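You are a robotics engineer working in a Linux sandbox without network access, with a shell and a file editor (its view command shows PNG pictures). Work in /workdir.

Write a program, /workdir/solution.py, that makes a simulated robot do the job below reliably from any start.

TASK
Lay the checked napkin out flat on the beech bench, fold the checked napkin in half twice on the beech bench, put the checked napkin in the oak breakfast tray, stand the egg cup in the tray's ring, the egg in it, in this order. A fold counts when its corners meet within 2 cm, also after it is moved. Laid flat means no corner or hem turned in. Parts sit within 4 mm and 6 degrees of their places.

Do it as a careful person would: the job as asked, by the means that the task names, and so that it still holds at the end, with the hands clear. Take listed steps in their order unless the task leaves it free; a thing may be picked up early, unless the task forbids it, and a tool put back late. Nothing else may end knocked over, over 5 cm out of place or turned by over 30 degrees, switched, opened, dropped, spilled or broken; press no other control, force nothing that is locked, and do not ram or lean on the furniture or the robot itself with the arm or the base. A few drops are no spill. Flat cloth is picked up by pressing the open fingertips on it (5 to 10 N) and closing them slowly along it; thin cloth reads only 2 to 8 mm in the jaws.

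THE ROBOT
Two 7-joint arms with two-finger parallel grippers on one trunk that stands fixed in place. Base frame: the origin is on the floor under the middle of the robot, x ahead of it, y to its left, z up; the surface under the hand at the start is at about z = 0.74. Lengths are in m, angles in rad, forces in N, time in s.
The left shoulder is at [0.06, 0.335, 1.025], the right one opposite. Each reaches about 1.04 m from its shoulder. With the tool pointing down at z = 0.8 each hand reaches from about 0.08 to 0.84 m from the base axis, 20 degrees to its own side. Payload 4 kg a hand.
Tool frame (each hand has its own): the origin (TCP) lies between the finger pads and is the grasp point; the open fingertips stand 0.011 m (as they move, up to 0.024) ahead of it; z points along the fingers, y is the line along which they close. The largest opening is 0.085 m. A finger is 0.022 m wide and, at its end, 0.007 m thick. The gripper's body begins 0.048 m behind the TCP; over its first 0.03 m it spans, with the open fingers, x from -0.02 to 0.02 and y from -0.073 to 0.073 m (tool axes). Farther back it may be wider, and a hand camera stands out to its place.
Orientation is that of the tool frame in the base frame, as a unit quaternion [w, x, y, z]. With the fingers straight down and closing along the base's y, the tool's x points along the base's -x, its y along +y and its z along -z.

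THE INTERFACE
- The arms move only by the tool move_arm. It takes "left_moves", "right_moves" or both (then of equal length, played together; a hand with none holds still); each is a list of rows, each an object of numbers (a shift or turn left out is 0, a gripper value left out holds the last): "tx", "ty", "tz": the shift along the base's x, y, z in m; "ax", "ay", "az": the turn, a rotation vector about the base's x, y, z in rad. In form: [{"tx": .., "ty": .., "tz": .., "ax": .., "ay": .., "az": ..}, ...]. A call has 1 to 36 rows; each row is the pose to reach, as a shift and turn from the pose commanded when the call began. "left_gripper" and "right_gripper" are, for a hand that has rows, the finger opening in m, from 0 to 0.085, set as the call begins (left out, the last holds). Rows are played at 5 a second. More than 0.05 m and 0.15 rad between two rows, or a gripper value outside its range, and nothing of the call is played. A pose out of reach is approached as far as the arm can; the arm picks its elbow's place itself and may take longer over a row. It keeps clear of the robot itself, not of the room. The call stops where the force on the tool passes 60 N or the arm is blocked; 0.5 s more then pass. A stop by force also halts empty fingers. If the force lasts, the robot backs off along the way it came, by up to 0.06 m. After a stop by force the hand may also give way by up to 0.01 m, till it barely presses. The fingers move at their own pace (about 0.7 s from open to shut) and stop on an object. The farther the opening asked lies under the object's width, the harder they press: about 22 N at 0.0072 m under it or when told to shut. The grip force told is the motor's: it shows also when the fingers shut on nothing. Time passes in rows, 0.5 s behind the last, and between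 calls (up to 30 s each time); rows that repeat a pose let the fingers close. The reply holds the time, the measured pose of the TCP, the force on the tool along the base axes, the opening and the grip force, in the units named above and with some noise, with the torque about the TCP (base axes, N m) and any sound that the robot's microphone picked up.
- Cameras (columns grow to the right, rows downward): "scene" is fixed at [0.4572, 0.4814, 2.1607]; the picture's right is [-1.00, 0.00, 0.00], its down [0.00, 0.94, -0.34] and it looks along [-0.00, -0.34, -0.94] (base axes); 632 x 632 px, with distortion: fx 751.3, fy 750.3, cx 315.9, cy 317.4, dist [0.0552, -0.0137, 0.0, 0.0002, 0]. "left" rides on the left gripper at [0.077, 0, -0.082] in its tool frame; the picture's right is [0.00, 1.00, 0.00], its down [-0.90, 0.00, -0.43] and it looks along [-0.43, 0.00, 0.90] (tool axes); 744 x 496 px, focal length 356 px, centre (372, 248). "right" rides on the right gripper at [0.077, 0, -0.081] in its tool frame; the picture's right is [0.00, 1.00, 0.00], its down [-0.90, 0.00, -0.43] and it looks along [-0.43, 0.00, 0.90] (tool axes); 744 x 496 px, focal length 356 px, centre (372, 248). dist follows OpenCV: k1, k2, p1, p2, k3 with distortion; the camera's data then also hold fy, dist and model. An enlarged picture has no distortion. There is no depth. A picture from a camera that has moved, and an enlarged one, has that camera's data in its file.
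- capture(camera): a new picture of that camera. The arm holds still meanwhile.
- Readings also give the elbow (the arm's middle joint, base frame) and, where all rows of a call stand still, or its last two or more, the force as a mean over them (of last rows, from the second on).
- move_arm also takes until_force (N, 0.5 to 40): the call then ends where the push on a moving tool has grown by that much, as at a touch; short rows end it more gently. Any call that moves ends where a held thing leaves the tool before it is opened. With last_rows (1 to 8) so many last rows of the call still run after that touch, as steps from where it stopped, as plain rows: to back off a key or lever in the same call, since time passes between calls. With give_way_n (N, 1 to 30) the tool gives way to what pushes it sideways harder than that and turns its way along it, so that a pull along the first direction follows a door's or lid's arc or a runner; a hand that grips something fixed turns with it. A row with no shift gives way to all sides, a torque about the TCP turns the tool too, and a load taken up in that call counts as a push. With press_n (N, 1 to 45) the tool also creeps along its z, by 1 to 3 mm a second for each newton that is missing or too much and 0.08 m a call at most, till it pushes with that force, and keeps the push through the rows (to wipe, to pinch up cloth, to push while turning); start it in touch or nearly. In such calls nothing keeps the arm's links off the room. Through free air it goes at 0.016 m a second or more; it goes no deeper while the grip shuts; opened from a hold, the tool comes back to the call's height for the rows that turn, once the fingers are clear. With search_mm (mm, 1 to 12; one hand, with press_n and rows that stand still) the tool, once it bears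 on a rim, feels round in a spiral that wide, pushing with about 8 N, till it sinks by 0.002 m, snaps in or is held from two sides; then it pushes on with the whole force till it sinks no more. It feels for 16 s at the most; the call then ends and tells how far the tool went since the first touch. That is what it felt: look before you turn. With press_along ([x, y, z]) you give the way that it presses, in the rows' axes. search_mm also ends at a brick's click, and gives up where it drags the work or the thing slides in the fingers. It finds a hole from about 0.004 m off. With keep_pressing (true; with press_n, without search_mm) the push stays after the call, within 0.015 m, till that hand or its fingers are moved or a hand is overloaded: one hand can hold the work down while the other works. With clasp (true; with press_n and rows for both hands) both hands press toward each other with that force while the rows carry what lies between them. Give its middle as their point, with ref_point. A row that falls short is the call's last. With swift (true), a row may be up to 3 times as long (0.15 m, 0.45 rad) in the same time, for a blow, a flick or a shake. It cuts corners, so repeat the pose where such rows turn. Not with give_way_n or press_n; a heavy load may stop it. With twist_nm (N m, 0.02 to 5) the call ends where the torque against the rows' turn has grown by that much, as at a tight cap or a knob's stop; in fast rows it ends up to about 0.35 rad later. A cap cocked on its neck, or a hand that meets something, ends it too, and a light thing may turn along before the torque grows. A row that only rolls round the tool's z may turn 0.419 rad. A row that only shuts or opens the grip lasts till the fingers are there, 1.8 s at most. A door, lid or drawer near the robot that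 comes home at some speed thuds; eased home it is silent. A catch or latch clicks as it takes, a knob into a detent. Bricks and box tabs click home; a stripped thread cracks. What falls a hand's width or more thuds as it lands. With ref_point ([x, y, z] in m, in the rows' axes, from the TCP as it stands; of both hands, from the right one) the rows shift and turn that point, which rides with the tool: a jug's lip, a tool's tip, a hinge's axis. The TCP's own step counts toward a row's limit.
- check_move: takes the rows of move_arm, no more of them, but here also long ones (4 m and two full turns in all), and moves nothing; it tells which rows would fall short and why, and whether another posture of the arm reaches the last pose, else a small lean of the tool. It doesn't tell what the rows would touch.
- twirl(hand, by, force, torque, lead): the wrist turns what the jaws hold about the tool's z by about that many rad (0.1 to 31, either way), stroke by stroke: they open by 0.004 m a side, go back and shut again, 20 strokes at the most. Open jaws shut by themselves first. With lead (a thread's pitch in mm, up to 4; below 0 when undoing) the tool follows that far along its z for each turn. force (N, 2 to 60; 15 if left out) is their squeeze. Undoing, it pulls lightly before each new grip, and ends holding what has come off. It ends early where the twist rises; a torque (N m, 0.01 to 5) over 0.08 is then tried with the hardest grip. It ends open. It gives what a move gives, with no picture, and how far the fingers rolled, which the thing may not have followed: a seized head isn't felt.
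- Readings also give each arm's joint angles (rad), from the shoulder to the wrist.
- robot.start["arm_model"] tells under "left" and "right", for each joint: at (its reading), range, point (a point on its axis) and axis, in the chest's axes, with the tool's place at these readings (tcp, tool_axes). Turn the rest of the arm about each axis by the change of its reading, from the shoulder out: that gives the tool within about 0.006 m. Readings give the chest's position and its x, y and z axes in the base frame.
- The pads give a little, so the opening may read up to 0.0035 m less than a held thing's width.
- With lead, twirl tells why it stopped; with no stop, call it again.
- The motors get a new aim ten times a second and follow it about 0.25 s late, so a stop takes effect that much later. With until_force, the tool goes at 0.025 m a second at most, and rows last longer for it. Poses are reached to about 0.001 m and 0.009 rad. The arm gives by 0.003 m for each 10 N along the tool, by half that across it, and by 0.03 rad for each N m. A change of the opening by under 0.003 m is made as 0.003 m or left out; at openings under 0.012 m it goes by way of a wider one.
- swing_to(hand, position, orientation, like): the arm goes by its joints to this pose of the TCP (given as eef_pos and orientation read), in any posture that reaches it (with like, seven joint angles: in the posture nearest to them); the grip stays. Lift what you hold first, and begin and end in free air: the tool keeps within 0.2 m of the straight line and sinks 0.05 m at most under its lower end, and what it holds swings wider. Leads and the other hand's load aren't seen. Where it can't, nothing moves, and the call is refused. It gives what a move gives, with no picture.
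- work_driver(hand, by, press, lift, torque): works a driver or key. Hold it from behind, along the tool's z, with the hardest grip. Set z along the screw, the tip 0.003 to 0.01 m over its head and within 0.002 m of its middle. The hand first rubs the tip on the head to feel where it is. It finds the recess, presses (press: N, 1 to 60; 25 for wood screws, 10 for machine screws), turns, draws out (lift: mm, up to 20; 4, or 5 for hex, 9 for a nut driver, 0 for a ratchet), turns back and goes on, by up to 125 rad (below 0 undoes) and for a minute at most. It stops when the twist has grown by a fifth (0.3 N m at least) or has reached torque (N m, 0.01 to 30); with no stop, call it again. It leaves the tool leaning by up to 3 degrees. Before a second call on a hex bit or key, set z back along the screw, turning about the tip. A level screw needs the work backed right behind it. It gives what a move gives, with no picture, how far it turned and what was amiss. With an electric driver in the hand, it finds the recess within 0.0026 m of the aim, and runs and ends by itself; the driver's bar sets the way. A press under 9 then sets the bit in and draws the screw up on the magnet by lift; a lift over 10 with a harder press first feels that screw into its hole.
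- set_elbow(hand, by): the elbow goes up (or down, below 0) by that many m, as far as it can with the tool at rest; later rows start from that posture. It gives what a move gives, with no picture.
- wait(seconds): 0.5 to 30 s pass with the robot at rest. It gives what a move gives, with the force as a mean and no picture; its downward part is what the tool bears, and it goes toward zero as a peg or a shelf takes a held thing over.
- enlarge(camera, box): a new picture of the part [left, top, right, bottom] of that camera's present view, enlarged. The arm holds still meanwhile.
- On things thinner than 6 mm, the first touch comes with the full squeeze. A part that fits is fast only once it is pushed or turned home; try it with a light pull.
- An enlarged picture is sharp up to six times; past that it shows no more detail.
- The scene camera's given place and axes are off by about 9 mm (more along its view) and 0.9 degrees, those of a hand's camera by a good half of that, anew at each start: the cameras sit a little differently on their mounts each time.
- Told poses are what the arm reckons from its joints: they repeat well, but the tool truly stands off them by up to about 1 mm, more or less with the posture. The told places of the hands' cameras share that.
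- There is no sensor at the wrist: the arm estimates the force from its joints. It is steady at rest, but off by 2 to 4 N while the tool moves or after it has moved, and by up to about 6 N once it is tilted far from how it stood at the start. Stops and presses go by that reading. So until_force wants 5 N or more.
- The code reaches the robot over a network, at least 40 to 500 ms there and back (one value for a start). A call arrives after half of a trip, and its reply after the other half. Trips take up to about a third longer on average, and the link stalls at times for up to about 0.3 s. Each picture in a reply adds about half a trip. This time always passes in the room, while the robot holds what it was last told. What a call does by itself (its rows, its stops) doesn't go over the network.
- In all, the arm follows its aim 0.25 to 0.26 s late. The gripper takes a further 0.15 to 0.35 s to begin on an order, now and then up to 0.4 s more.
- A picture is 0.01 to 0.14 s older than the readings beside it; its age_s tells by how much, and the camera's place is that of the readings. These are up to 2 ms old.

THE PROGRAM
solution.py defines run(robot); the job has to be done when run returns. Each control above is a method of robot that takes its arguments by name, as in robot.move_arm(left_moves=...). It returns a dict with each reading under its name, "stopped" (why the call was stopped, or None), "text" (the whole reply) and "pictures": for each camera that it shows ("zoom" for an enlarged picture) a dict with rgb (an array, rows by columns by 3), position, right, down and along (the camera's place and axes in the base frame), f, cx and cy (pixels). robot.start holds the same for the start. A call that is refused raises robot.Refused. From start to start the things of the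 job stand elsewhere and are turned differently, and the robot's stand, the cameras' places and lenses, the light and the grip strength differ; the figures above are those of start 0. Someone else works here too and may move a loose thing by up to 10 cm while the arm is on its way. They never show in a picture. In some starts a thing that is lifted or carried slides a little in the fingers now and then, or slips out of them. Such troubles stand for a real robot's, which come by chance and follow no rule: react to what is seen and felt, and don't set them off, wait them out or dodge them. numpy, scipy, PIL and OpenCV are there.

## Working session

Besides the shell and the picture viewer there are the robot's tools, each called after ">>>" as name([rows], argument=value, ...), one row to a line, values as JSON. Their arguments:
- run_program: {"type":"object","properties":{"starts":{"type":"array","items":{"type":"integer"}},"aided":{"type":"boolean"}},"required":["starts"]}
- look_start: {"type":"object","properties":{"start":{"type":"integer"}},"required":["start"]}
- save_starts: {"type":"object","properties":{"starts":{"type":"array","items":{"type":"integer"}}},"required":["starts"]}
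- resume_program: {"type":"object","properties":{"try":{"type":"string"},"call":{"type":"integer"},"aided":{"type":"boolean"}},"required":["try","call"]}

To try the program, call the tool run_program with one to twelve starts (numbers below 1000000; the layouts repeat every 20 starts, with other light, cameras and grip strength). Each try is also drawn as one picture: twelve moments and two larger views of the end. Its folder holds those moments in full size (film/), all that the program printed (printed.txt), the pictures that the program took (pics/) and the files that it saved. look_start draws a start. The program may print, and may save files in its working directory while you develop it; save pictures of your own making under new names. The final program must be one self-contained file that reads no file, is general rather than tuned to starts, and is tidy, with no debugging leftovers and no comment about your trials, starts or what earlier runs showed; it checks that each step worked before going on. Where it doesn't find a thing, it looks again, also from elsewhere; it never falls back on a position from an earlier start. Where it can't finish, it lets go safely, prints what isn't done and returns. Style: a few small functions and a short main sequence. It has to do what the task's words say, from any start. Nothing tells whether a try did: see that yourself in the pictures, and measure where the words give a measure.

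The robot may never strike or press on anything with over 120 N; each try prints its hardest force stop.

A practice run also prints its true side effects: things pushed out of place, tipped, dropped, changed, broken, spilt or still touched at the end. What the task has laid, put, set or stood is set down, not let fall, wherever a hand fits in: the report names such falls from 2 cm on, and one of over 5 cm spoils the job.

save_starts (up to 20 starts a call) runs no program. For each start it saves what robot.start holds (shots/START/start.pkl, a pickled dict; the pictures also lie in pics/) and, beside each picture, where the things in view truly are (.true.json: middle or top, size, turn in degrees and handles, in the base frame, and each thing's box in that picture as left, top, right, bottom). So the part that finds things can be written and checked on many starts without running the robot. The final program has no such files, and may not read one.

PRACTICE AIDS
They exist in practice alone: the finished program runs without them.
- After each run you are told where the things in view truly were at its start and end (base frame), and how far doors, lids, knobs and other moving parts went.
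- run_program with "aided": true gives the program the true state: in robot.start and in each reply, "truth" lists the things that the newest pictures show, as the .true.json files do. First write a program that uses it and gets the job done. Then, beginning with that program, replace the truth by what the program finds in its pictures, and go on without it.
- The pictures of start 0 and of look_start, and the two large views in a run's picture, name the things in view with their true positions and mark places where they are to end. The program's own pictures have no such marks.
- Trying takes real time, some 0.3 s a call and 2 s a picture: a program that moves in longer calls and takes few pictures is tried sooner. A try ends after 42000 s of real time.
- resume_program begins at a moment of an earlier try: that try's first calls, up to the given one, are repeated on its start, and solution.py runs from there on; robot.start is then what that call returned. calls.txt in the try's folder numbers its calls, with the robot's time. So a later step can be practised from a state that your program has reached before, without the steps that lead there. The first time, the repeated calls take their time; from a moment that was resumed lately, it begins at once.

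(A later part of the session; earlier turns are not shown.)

```bash
cd /workdir/runs/002_start0; ls . *; cat calls.txt; cut -c1-260 printed.txt | head -120
```

```text
calls.txt
film.png
printed.txt
solution.py

.:
calls.txt
film
film.png
pics
printed.txt
solution.py

film:
00_0s.png
01_0s.png
02_6s.png
03_6s.png
04_17s.png
05_17s.png
06_21s.png
07_21s.png
08_24s.png
09_24s.png
10_27s.png
11_27s.png

pics:
000_left.json
000_left.png
000_right.json
000_right.png
000_scene.json
000_scene.png
002_right.json
002_right.png
007_right.json
007_right.png
012_right.json
012_right.png
014_right.json
014_right.png
016_scene.json
016_scene.png
018_scene.json
018_scene.png
019_left.json
019_left.png
021_left.json
021_left.png
1 2.8 s move_arm
2 2.9 s capture
3 4.2 s move_arm
4 5.9 s move_arm
5 7.2 s move_arm
6 7.3 s capture
7 9.2 s move_arm
8 10.8 s move_arm
9 16.8 s move_arm
10 16.9 s capture
11 18.5 s move_arm
12 18.6 s capture
13 20.8 s move_arm
14 20.9 s capture
15 23.9 s move_arm
16 24.0 s capture
17 24.1 s capture
18 26.8 s wait
19 26.8 s capture
[{'name': 'checked napkin', 'centre': [0.657, -0.38, 0.758], 'corners': [[0.513, -0.317, 0.751], [0.672, -0.482, 0.754], [0.772, -0.373, 0.753], [0.566, -0.247, 0.741]], 'top_z': 0.796, 'own_corners': [[0.707, -0.352, 0.74], [0.75, -0.432, 0.742], [0.629, -0.4
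[1]  t=2.8 stop=None pics=[] l [0.4499, 0.3497, 1.0499] F[0.3, -1.5, 0.2] o0.085 g0.0 | r [0.5736, -0.2814, 0.8594] F[0.2, -0.1, -0.5] o0.0406 g0.0
time_s: 2.8
left_eef_pos: [0.4499, 0.3497, 1.0499]
left_orientation: [0.0, 0.0, 1.0, -0.001]
left_contact_force: [0.3, -1.5, 0.2]
left_moment: [0.33, -0.12, 0.14]
left_opening: 0.085
left_grip_force: 0.0
left_joint angles: [-0.49, 0.25, -0.557, 1.6, 0.133, 1.33, 3.056]
left_elbow: [0.1461, 0.3832, 1.4331]
right_eef_pos: [0.5736, -0.2814, 0.8594]
right_orientation: [0.001, 0.632, 0.775, -0.001]
right_contact_force: [0.2, -0.1, -0.5]
right_moment: [-0.32, -0.17, -0.02]
right_opening: 0.0406
right_grip_force: 0.0
right_joint angles: [-0.26, 0.764, -0.614, 1.511, 0.49, 1.023, 1.292]
right_elbow: [0.3371, -0.4101, 1.3311]
left joints allow a turn about the tool's z of: [0.0, -6.283]
right joints allow a turn about the tool's z of: [5.585, -2.094]
chest position: [0.0001, 0.0, 1.0247]
chest axes: [[1.0, 0.0, 0.0], [0.0, 1.0, 0.0], [0.0, 0.0, 1.0]]
dict_keys(['stopped', 'text', 'time_s', 'left_eef_pos', 'left_orientation', 'left_contact_force', 'left_moment', 'left_opening', 'left_grip_force', 'left_joint angles', 'left_elbow', 'right_eef_pos', 'right_orientation', 'right_contact_force', 'right_moment', 
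[2] cap right t=None stop=None pics=['right'] 
[3]  t=4.2 stop=None pics=[] l [0.4498, 0.3497, 1.05] F[0.3, -0.9, 0.3] o0.085 g0.2 | r [0.5719, -0.2817, 0.7752] F[-0.5, 1.2, -0.7] o0.0406 g0.0
[4]  t=5.9 stop=stopped in row 6 (right hand): the force on the tool changed by as much as was asked; the commanded pose now lies on the row's line, as far along as the tool got pics=[] l [0.4499, 0.3496, 1.05] F[0.4, -1.0, 0.2] o0.085 g0.1 | r [0.5737, -0.280
time_s: 5.9
left_eef_pos: [0.4499, 0.3496, 1.05]
left_orientation: [0.0, 0.0, 1.0, 0.0]
left_contact_force: [0.4, -1.0, 0.2]
left_moment: [0.23, -0.14, 0.13]
left_opening: 0.085
left_grip_force: 0.1
left_joint angles: [-0.489, 0.25, -0.557, 1.6, 0.134, 1.33, 3.054]
left_elbow: [0.1461, 0.3832, 1.4331]
right_eef_pos: [0.5737, -0.2809, 0.7638]
right_orientation: [0.001, 0.631, 0.776, -0.002]
right_contact_force: [0.0, -1.2, -0.2]
right_moment: [0.07, -0.16, -0.14]
right_opening: 0.0406
right_grip_force: 0.4
right_joint angles: [-0.213, 0.906, -0.527, 1.583, 0.579, 0.813, 1.223]
right_elbow: [0.3799, -0.4062, 1.287]
right joints allow a turn about the tool's z of: [5.585, -2.269]
chest position: [0.0001, 0.0, 1.0247]
chest axes: [[1.0, 0.0, 0.0], [0.0, 1.0, 0.0], [0.0, 0.0, 1.0]]
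stopped in row 6 (right hand): the force on the tool changed by as much as was asked; the commanded pose now lies on the row's line, as far along as the tool got
[5]  t=7.2 stop=None pics=[] l [0.4497, 0.3497, 1.05] F[0.3, -1.0, 0.1] o0.085 g0.0 | r [0.574, -0.2808, 0.7635] F[-0.2, -1.2, 7.9] o0.041 g0.6
time_s: 7.2
left_eef_pos: [0.4497, 0.3497, 1.05]
left_orientation: [0.001, 0.0, 1.0, 0.0]
left_contact_force: [0.3, -1.0, 0.1]
left_mean force: [0.33, -0.99, 0.16]
left_moment: [0.23, -0.15, 0.13]
left_opening: 0.085
left_grip_force: 0.0
left_joint angles: [-0.489, 0.25, -0.557, 1.6, 0.134, 1.33, 3.054]
left_elbow: [0.1461, 0.3832, 1.4331]
right_eef_pos: [0.574, -0.2808, 0.7635]
right_orientation: [0.002, 0.631, 0.776, 0.0]
right_contact_force: [-0.2, -1.2, 7.9]
right_mean force: [-0.12, -1.07, 6.41]
right_moment: [-0.17, -0.02, -0.12]
right_opening: 0.041
right_grip_force: 0.6
right_joint angles: [-0.211, 0.906, -0.524, 1.585, 0.581, 0.81, 1.222]
right_elbow: [0.3798, -0.4049, 1.2869]
right joints allow a turn about the tool's z of: [5.585, -2.269]
chest position: [-0.0001, 0.0001, 1.0247]
chest axes: [[1.0, 0.0, 0.0002], [0.0, 1.0, -0.0001], [-0.0002, 0.0001, 1.0]]
[6] cap right t=None stop=None pics=['right'] 
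[7]  t=9.2 stop=None pics=[] l [0.4497, 0.3497, 1.05] F[0.4, -1.0, 0.1] o0.085 g0.0 | r [0.5736, -0.281, 0.7648] F[0.6, -0.5, 6.3] o0.0289 g1.8
[8]  t=10.8 stop=None pics=[] l [0.4497, 0.3497, 1.05] F[0.3, -1.0, 0.0] o0.085 g0.1 | r [0.5735, -0.2809, 0.7652] F[0.6, -0.1, 6.9] o0.0191 g0.6
[9]  t=16.8 stop=None pics=[] l [0.4498, 0.3497, 1.05] F[0.3, -0.9, 0.0] o0.085 g0.0 | r [0.5739, -0.281, 0.7651] F[0.1, 0.4, 7.0] o0.002 g5.6
time_s: 16.8
left_eef_pos: [0.4498, 0.3497, 1.05]
left_orientation: [0.0, 0.0, 1.0, 0.0]
left_contact_force: [0.3, -0.9, 0.0]
left_mean force: [0.37, -0.96, 0.02]
left_moment: [0.22, -0.14, 0.14]
left_opening: 0.085
left_grip_force: 0.0
left_joint angles: [-0.489, 0.25, -0.557, 1.6, 0.134, 1.33, 3.054]
left_elbow: [0.1461, 0.3832, 1.4331]
right_eef_pos: [0.5739, -0.281, 0.7651]
right_orientation: [0.002, 0.631, 0.776, -0.002]
right_contact_force: [0.1, 0.4, 7.0]
right_mean force: [0.09, 0.38, 7.05]
right_moment: [-0.09, -0.04, -0.08]
right_opening: 0.002
right_grip_force: 5.6
right_joint angles: [-0.211, 0.902, -0.525, 1.583, 0.578, 0.815, 1.223]
right_elbow: [0.3801, -0.4049, 1.288]
right joints allow a turn about the tool's z of: [5.585, -2.269]
chest position: [-0.0, 0.0001, 1.0247]
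chest axes: [[1.0, 0.0, 0.0001], [0.0, 1.0, -0.0001], [-0.0001, 0.0001, 1.0]]
[10] cap right t=None stop=None pics=['right'] 
[11]  t=18.5 stop=None pics=[] l [0.4498, 0.3496, 1.0499] F[-0.2, -0.9, 0.1] o0.085 g0.1 | r [0.5717, -0.2819, 0.8468] F[0.2, 0.8, 0.2] o0.002 g6.1
[12] cap right t=None stop=None pics=['right'] 
{'name': 'checked napkin', 'centre': [0.652, -0.375, 0.763], 'corners': [[0.539, -0.411, 0.741], [0.67, -0.482, 0.755], [0.772, -0.373, 0.753], [0.562, -0.254, 0.84]], 'top_z': 0.84, 'own_corners': [[0.707, -0.352, 0.741], [0.75, -0.432, 0.742], [0.627, -0.442
[13]  t=20.8 stop=None pics=[] l [0.4499, 0.3495, 1.05] F[0.3, -0.3, 0.1] o0.085 g0.1 | r [0.6007, -0.2001, 1.0497] F[0.2, -1.5, -2.6] o0.002 g5.7
[14] cap scene t=None stop=None pics=['scene'] 
{'name': 'checked napkin', 'centre': [0.627, -0.27, 0.813], 'corners': [[0.484, -0.296, 0.753], [0.714, -0.454, 0.741], [0.751, -0.283, 0.746], [0.59, -0.172, 1.043]], 'top_z': 1.043, 'own_corners': [[0.662, -0.264, 0.741], [0.714, -0.454, 0.741], [0.563, -0.2
[15]  t=23.9 stop=None pics=[] l [0.503, 0.3505, 1.0499] F[-2.1, -0.4, 2.2] o0.085 g0.0 | r [0.6, -0.1542, 1.1781] F[-0.9, 0.6, -1.9] o0.002 g5.6
[16] cap scene t=None stop=None pics=['scene'] 
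{'name': 'checked napkin', 'centre': [0.603, -0.167, 0.906], 'corners': [[0.515, -0.108, 0.81], [0.639, -0.32, 0.741], [0.688, -0.259, 0.741], [0.648, -0.082, 0.807]], 'top_z': 1.17, 'own_corners': [[0.582, -0.133, 0.818], [0.639, -0.32, 0.741], [0.582, -0.132
[17] cap left t=None stop=None pics=['left'] 
{'name': 'checked napkin', 'centre': [0.603, -0.167, 0.906], 'corners': [[0.515, -0.108, 0.81], [0.639, -0.32, 0.741], [0.688, -0.259, 0.741], [0.648, -0.082, 0.807]], 'top_z': 1.17, 'own_corners': [[0.582, -0.133, 0.818], [0.639, -0.32, 0.741], [0.582, -0.132
[18] cap left t=None stop=None pics=['left'] 
{'name': 'checked napkin', 'centre': [0.603, -0.167, 0.906], 'corners': [[0.515, -0.108, 0.81], [0.639, -0.32, 0.741], [0.688, -0.259, 0.741], [0.648, -0.082, 0.807]], 'top_z': 1.17, 'own_corners': [[0.582, -0.133, 0.818], [0.639, -0.32, 0.741], [0.582, -0.132
```

View /workdir/runs/002_start0/film.png

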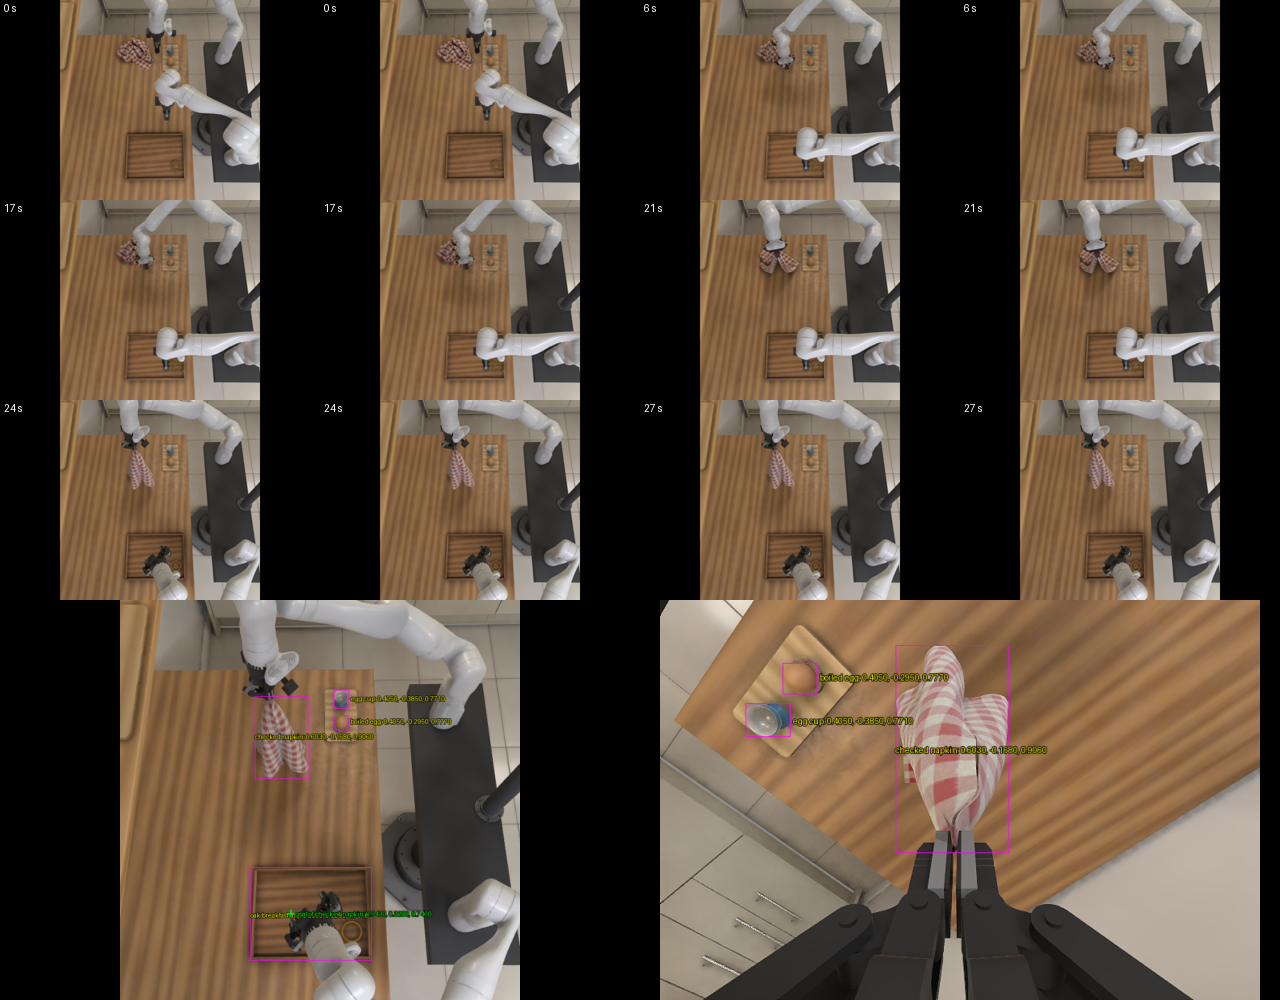

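```bash
cd /workdir; cat > dev/m.py <<'E'
import sys
from PIL import Image, ImageDraw
out=sys.argv[1]; cols=int(sys.argv[2]); sc=float(sys.argv[3]); fs=sys.argv[4:]
ims=[Image.open(f).convert('RGB') for f in fs]
w=max(i.width for i in ims); h=max(i.height for i in ims)
W=Image.new('RGB',(w*cols,h*((len(ims)+cols-1)//cols)))
for k,(i,f) in enumerate(zip(ims,fs)):
    ImageDraw.Draw(i).text((4,2),'/'.join(f.split('/')[-3:]).replace('/pics',''),fill=(255,255,0),font_size=int(14/sc))
    W.paste(i,((k%cols)*w,(k//cols)*h))
W.resize((int(W.width*sc),int(W.height*sc)),Image.LANCZOS).save(out)
E
cd runs/002_start0/pics; python3 /workdir/dev/m.py /tmp/a.png 2 1 002_right.png 007_right.png 012_right.png 014_right.png 019_left.png 021_left.png; cd /workdir; python3 -c "
import pickle,numpy as np
from scipy.spatial.transform import Rotation as Rot
for s in range(20):
    d=pickle.load(open(f'shots/{s}/start.pkl','rb'))
    o=[]
    for h in ('left','right'):
        w,x,y,z=d[h+'_orientation']; R=Rot.from_quat([x,y,z,w]).as_matrix()
        p=d['pictures'][h]
        o+= [np.round(R.T@(p['position']-d[h+'_eef_pos']),4), np.round(R.T@p['along'],3)]
    print(s,*o, d['left_joint angles'], d['right_joint angles'])
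"
```

```text
0 [ 0.0762 -0.0004 -0.0811] [-0.43   0.     0.903] [ 0.0777 -0.0005 -0.0817] [-0.432  0.     0.902] [0.052, 0.379, -0.648, 1.45, 0.23, 1.388, 2.433] [-0.483, 0.541, -1.162, 1.417, 0.494, 1.499, 2.482]
1 [ 0.0771  0.0001 -0.081 ] [-0.431  0.     0.902] [ 0.0764  0.0004 -0.0817] [-0.432 -0.     0.902] [-0.323, 0.438, -0.826, 1.449, 0.321, 1.395, 2.63] [-0.393, 0.583, -1.072, 1.487, 0.517, 1.377, 2.431]
2 [ 0.0772 -0.0008 -0.081 ] [-0.432  0.002  0.902] [ 0.0774  0.0007 -0.0818] [-0.431  0.001  0.902] [0.096, 0.319, -0.524, 1.438, 0.159, 1.426, 2.522] [-0.726, 0.628, -1.452, 1.546, 0.623, 1.52, 2.407]
3 [ 0.0774 -0.0006 -0.0808] [-0.43  -0.001  0.903] [ 0.077   0.0009 -0.082 ] [-0.429 -0.001  0.903] [-0.031, 0.51, -0.595, 1.386, 0.284, 1.332, 2.569] [-0.37, 0.494, -0.871, 1.595, 0.394, 1.236, 2.571]
4 [ 0.0774 -0.0008 -0.0809] [-0.431  0.001  0.902] [ 0.0775  0.0005 -0.0818] [-0.431  0.001  0.902] [-0.208, 0.473, -0.691, 1.541, 0.312, 1.241, 2.613] [-0.012, 0.553, -0.639, 1.36, 0.328, 1.333, 2.51]
5 [ 0.0774 -0.0005 -0.081 ] [-0.43  -0.001  0.903] [ 0.0769  0.0005 -0.0818] [-0.43   0.     0.903] [-0.005, 0.515, -0.583, 1.358, 0.283, 1.349, 2.564] [-0.291, 0.55, -0.955, 1.415, 0.447, 1.403, 2.475]
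6 [ 0.0765  0.0001 -0.0811] [-0.43   0.     0.903] [ 0.0775 -0.0005 -0.082 ] [-0.431  0.001  0.902] [-0.133, 0.328, -0.454, 1.438, 0.145, 1.407, 2.817] [-0.003, 0.351, -0.693, 1.403, 0.223, 1.466, 2.459]
7 [ 0.0776 -0.     -0.0808] [-0.432 -0.002  0.902] [ 0.0767  0.0009 -0.0819] [-0.432 -0.002  0.902] [-0.414, 0.393, -0.845, 1.489, 0.293, 1.393, 2.697] [-0.059, 0.548, -0.684, 1.379, 0.347, 1.332, 2.51]
8 [ 0.0771 -0.0007 -0.081 ] [-0.429 -0.001  0.903] [ 0.0772  0.0006 -0.082 ] [-0.429 -0.001  0.903] [0.239, 0.346, -0.391, 1.396, 0.131, 1.426, 2.513] [-0.468, 0.464, -0.955, 1.576, 0.389, 1.306, 2.601]
9 [ 0.0765 -0.0007 -0.0808] [-0.431  0.     0.902] [ 0.0777  0.0003 -0.0821] [-0.43  -0.001  0.903] [0.126, 0.607, -0.541, 1.306, 0.309, 1.311, 2.475] [0.597, 0.436, 1.197, 1.55, -0.408, 1.435, -2.517]
10 [ 0.0763 -0.0002 -0.0808] [-0.43  -0.001  0.903] [ 0.0775 -0.0003 -0.0817] [-0.431 -0.001  0.902] [-0.098, 0.531, -0.7, 1.4, 0.342, 1.335, 2.527] [-0.428, 0.586, -1.152, 1.438, 0.534, 1.457, 2.424]
11 [ 0.0768  0.0003 -0.0809] [-0.431 -0.     0.902] [ 0.0771 -0.0004 -0.0817] [-0.431  0.     0.903] [0.417, 0.508, -0.342, 1.395, 0.171, 1.271, 2.372] [0.38, 0.422, 0.887, 1.616, -0.339, 1.267, -2.576]
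12 [ 0.0768  0.0007 -0.0808] [-0.431 -0.001  0.902] [ 0.0764 -0.0004 -0.082 ] [-0.43  -0.001  0.903] [0.051, 0.483, -0.463, 1.367, 0.213, 1.342, 2.627] [0.524, 0.44, 0.937, 1.482, -0.356, 1.396, -2.714]
13 [ 0.0766  0.0003 -0.0813] [-0.432 -0.     0.902] [ 0.0765 -0.0009 -0.0822] [-0.432  0.001  0.902] [0.047, 0.344, -0.616, 1.426, 0.199, 1.435, 2.478] [0.564, 0.478, 1.005, 1.511, -0.407, 1.375, -2.672]
14 [ 0.0774  0.0003 -0.081 ] [-0.432 -0.     0.902] [ 0.0759  0.0001 -0.0819] [-0.43  -0.     0.903] [-0.089, 0.497, -0.595, 1.494, 0.288, 1.237, 2.597] [-0.724, 0.541, -1.389, 1.459, 0.531, 1.573, 2.508]
15 [ 0.0766 -0.0005 -0.0812] [-0.43   0.     0.903] [ 0.0774  0.0002 -0.0817] [-0.43  -0.     0.902] [-0.091, 0.522, -0.688, 1.388, 0.33, 1.347, 2.538] [-0.457, 0.529, -1.009, 1.593, 0.463, 1.278, 2.515]
16 [ 0.0763 -0.0001 -0.0807] [-0.433  0.001  0.901] [ 0.0776 -0.0005 -0.0819] [-0.432  0.001  0.902] [-0.08, 0.515, -0.691, 1.333, 0.321, 1.405, 2.543] [-0.485, 0.579, -1.192, 1.457, 0.538, 1.464, 2.436]
17 [ 0.0776 -0.0004 -0.0811] [-0.431  0.001  0.902] [ 0.077   0.0008 -0.0819] [-0.431  0.001  0.902] [-0.253, 0.494, -0.834, 1.419, 0.365, 1.388, 2.555] [-0.555, 0.576, -1.255, 1.471, 0.546, 1.487, 2.445]
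18 [ 0.0767 -0.0008 -0.081 ] [-0.431  0.001  0.902] [ 0.0773  0.0005 -0.0822] [-0.43  -0.     0.903] [0.415, 0.499, -0.342, 1.381, 0.166, 1.29, 2.375] [0.478, 0.548, 0.969, 1.461, -0.454, 1.368, -2.627]
19 [ 0.0772  0.0003 -0.0807] [-0.429  0.001  0.903] [ 0.076   0.0003 -0.0818] [-0.43   0.001  0.903] [-0.485, 0.459, -0.742, 1.627, 0.328, 1.185, 2.812] [0.098, 0.377, -0.597, 1.428, 0.211, 1.401, 2.443]
```

View /tmp/a.png

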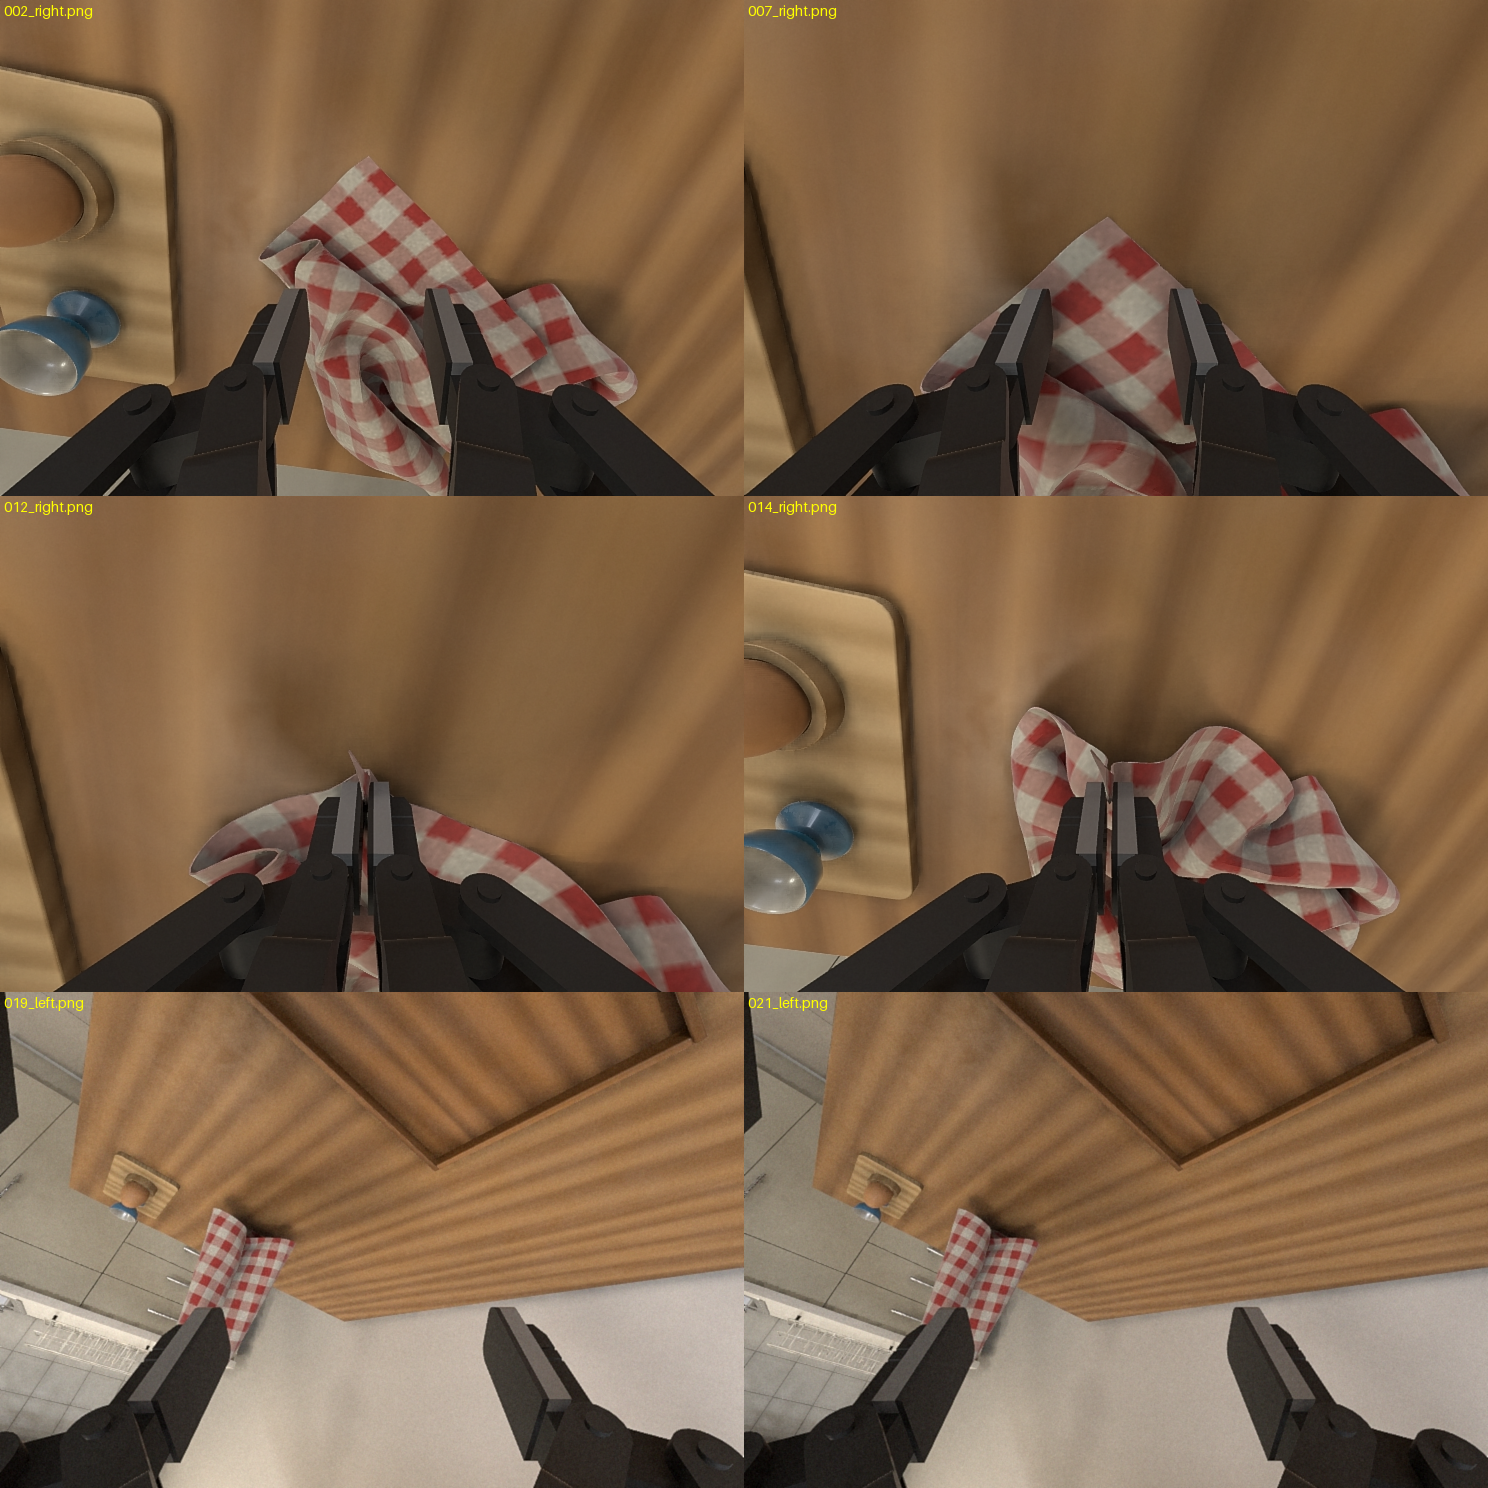

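```bash
cd /workdir; python3 dev/m.py /tmp/a.png 3 1 shots/{11,14,19}/pics/000_scene.png; cat > /tmp/t.py <<'E'
import json,numpy as np,cv2
def ray(s,u,v):
    c=json.load(open(f'shots/{s}/pics/000_scene.json')); t=json.load(open(f'shots/{s}/pics/000_scene.true.json'))
    top=[x for x in t['things'] if x['name']=='beech bench'][0]['top']
    K=np.array([[c['f'],0,c['cx']],[0,c['fy'],c['cy']],[0,0,1]])
    x,y=cv2.undistortPoints(np.array([[[u,v]]],float),K,np.array(c['dist']))[0,0]
    d=np.array(c['right'])*x+np.array(c['down'])*y+np.array(c['along'])
    return np.array(c['position'])-[top[0],top[1],0],d/np.linalg.norm(d)
A=0;b=0
for s,u,v in [(11,165,533),(14,64,121),(19,135,23)]:
    o,d=ray(s,u,v); M=np.eye(3)-np.outer(d,d); A=A+M; b=b+M@o
print(np.linalg.solve(A,b))
E
python3 /tmp/t.py
```

```text
[ 0.08914793 -0.35603049  1.43192111]
```

View /tmp/a.png

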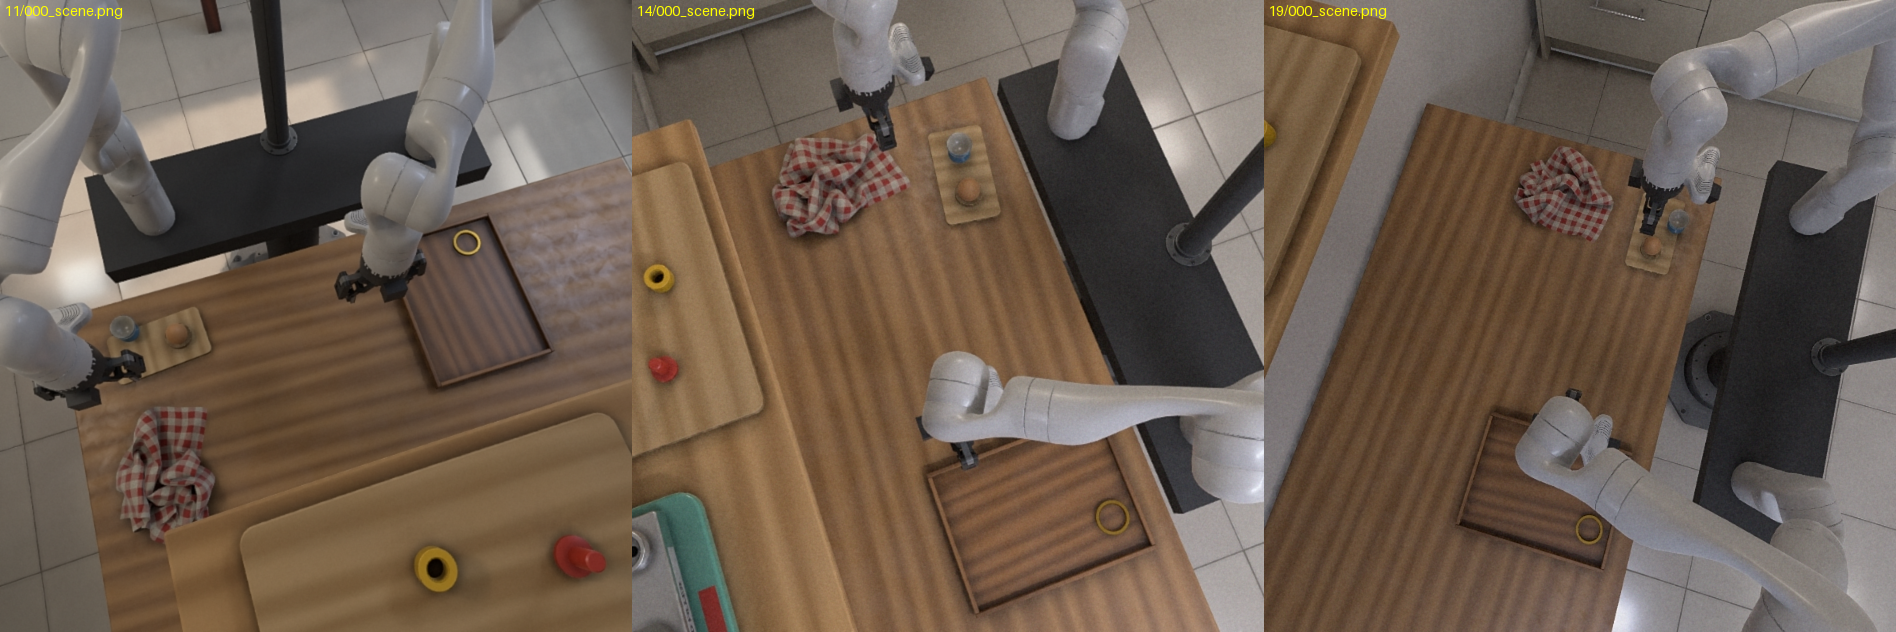

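```bash
cd /workdir; cat > dev/kin.py <<'E'
import numpy as np
from scipy.spatial.transform import Rotation as Rot
CHEST=np.array([0,0,1.025])
def fk(m,q):
    R=np.eye(3); t=np.zeros(3); pts=[]; axs=[]
    for a,p,q0,qi in zip(np.array(m['axis']),np.array(m['point']),m['at'],q):
        pts.append(R@p+t); axs.append(R@a)
        Q=Rot.from_rotvec(a/np.linalg.norm(a)*(qi-q0)).as_matrix()
        t=t+R@(p-Q@p); R=R@Q
    return R@m['tcp']+t+CHEST, R@np.array(m['tool_axes']).T, np.array(pts)+CHEST, np.array(axs)
def ik(m,p,R,q,pref=None,it=100):
    q=np.array(q,float); lo,hi=np.array(m['range']).T
    for _ in range(it):
        p0,R0,pts,axs=fk(m,q)
        e=np.r_[p-p0,0.3*Rot.from_matrix(R.as_matrix()@R0.T).as_rotvec()]
        J=np.r_[np.cross(axs,p0-pts).T,0.3*axs.T]
        Ji=J.T@np.linalg.inv(J@J.T+1e-4*np.eye(6))
        dq=Ji@e
        if pref is not None: dq+=0.2*(np.eye(7)-Ji@J)@((pref-q)*[1,0,1,0,1,0,0])*(_<it-15)
        q=np.clip(q+dq*min(1,0.3/max(1e-9,abs(dq).max())),lo,hi)
    return q,np.linalg.norm(e),pts
def tool(heading,lean=0.0,toward=0.0):
    R=Rot.from_euler('z',heading)*Rot.from_quat([1,0,0,0])
    return Rot.from_rotvec(lean*np.array([np.sin(toward),-np.cos(toward),0]))*R
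if __name__=='__main__':
    import pickle
    np.set_printoptions(precision=2,suppress=True,linewidth=160)
    d=pickle.load(open('shots/0/start.pkl','rb')); M=d['arm_model']
    for h,s in (('right',-1),('left',1)):
        m=M[h]; q0=np.array(m['at']); q0[6]=0
        pref=np.array([0,0,-0.5,0,0.3,0,0])
        for p,R in [((0.45,s*0.25,1.05),tool(0)),((0.45,s*0.25,1.05),tool(-s*np.pi/2)),((0.45,s*0.25,1.05),tool(s*np.pi/2)),((0.55,s*0.1,1.3),tool(0,0.8,-s*0.5)),((0.55,-s*0.1,1.3),tool(0,0.8,-s*0.7)),((0.55,-s*0.2,1.3),tool(0,1.0,-s*0.9)),((0.68,s*0.03,0.765),tool(0)),((0.35,-s*0.25,0.765),tool(0)),((0.36,-s*0.42,0.79),tool(0)),((0.4,-s*0.53,0.79),tool(0,0.6,-s*1.2))]:
            q,e,pts=ik(m,np.array(p),R,q0,pref)
            print(h,p,q,round(e,4),'elbow',pts[3],'wrist',pts[5])
E
python3 dev/kin.py
```

```text
right (0.45, -0.25, 1.05) [-0.15  0.25 -0.45  1.58  0.11  1.33 -0.31] 0.0 elbow [ 0.16 -0.35  1.43] wrist [ 0.45 -0.25  1.36]
right (0.45, -0.25, 1.05) [-0.15  0.25 -0.45  1.58  0.11  1.33  1.26] 0.0 elbow [ 0.16 -0.35  1.43] wrist [ 0.45 -0.25  1.36]
right (0.45, -0.25, 1.05) [-0.15  0.25 -0.45  1.58  0.11  1.33 -1.89] 0.0 elbow [ 0.16 -0.35  1.43] wrist [ 0.45 -0.25  1.36]
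right (0.55, -0.1, 1.3) [-0.06  0.05 -0.49  1.3  -0.04  1.   -0.41] 0.0 elbow [ 0.08 -0.34  1.45] wrist [ 0.36 -0.21  1.52]
right (0.55, 0.1, 1.3) [ 0.38  0.37 -0.63  0.95  0.39  1.09 -0.92] 0.0 elbow [ 0.2  -0.28  1.42] wrist [ 0.38 -0.04  1.52]
right (0.55, 0.2, 1.3) [ 0.43  0.44 -0.65  1.02  0.36  0.76 -1.01] 0.0 elbow [ 0.22 -0.26  1.41] wrist [ 0.39 -0.    1.47]
right (0.68, -0.03, 0.765) [ 0.32  1.24 -0.44  0.7   0.44  1.27 -0.62] 0.0 elbow [ 0.44 -0.21  1.17] wrist [ 0.68 -0.03  1.07]
right (0.35, 0.25, 0.765) [ 0.9   1.15 -0.55  0.97  0.55  1.15 -1.39] 0.0 elbow [ 0.3  -0.03  1.2 ] wrist [0.35 0.25 1.07]
right (0.36, 0.42, 0.79) [ 1.29  1.84 -0.32  0.03  0.36  2.04 -0.85] 0.4578 elbow [0.18 0.06 0.91] wrist [0.25 0.35 0.82]
right (0.4, 0.53, 0.79) [ 1.24  1.66 -0.4   0.03  0.36  1.13 -1.12] 0.0697 elbow [0.22 0.06 1.03] wrist [0.32 0.36 1.02]
left (0.45, 0.25, 1.05) [-0.15  0.25 -0.45  1.58  0.11  1.33 -0.31] 0.0 elbow [0.16 0.35 1.43] wrist [0.45 0.25 1.36]
left (0.45, 0.25, 1.05) [-0.15  0.25 -0.45  1.58  0.11  1.33  1.26] 0.0 elbow [0.16 0.35 1.43] wrist [0.45 0.25 1.36]
left (0.45, 0.25, 1.05) [-0.15  0.25 -0.45  1.58  0.11  1.33 -1.89] 0.0 elbow [0.16 0.35 1.43] wrist [0.45 0.25 1.36]
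left (0.55, 0.1, 1.3) [-0.06  0.05 -0.49  1.3  -0.04  1.   -0.41] 0.0 elbow [0.08 0.34 1.45] wrist [0.36 0.21 1.52]
left (0.55, -0.1, 1.3) [ 0.38  0.37 -0.63  0.95  0.39  1.1  -0.92] 0.0 elbow [0.2  0.28 1.42] wrist [0.38 0.04 1.52]
left (0.55, -0.2, 1.3) [ 0.43  0.44 -0.65  1.02  0.36  0.76 -1.01] 0.0 elbow [0.22 0.26 1.41] wrist [0.39 0.   1.47]
left (0.68, 0.03, 0.765) [ 0.32  1.24 -0.44  0.69  0.44  1.27 -0.62] 0.0 elbow [0.44 0.21 1.16] wrist [0.68 0.03 1.07]
left (0.35, -0.25, 0.765) [ 0.9   1.15 -0.55  0.97  0.55  1.15 -1.39] 0.0 elbow [0.3  0.03 1.2 ] wrist [ 0.35 -0.25  1.07]
left (0.36, -0.42, 0.79) [ 1.28  1.84 -0.31  0.03  0.35  2.04 -0.86] 0.4563 elbow [ 0.18 -0.06  0.91] wrist [ 0.26 -0.35  0.82]
left (0.4, -0.53, 0.79) [ 1.24  1.66 -0.4   0.03  0.36  1.13 -1.12] 0.0711 elbow [ 0.22 -0.06  1.03] wrist [ 0.32 -0.36  1.02]
```

```bash
cd /workdir; cat > /tmp/t.py <<'E'
import numpy as np,cv2
from PIL import Image
rows=[]
for s in (0,4,12,13,14,18):
    im=np.array(Image.open(f'shots/{s}/pics/000_right.png').convert('RGB')).astype(np.float32)
    L=np.log(cv2.GaussianBlur(im,(0,0),0.8)+4)
    u=L[...,0]-L[...,1]; v=L[...,1]-L[...,2]
    f=lambda a,lo,hi: cv2.applyColorMap((np.clip((a-lo)/(hi-lo),0,1)*255).astype(np.uint8),cv2.COLORMAP_TURBO)[...,::-1]
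    rows.append(np.hstack([im.astype(np.uint8),f(u,-0.1,1.2),f(v,-0.1,0.9)]))
W=np.vstack(rows); Image.fromarray(W).resize((W.shape[1]*2//3,W.shape[0]*2//3)).save('/tmp/a.png')
E
python3 /tmp/t.py
```

```text
(no output)
```

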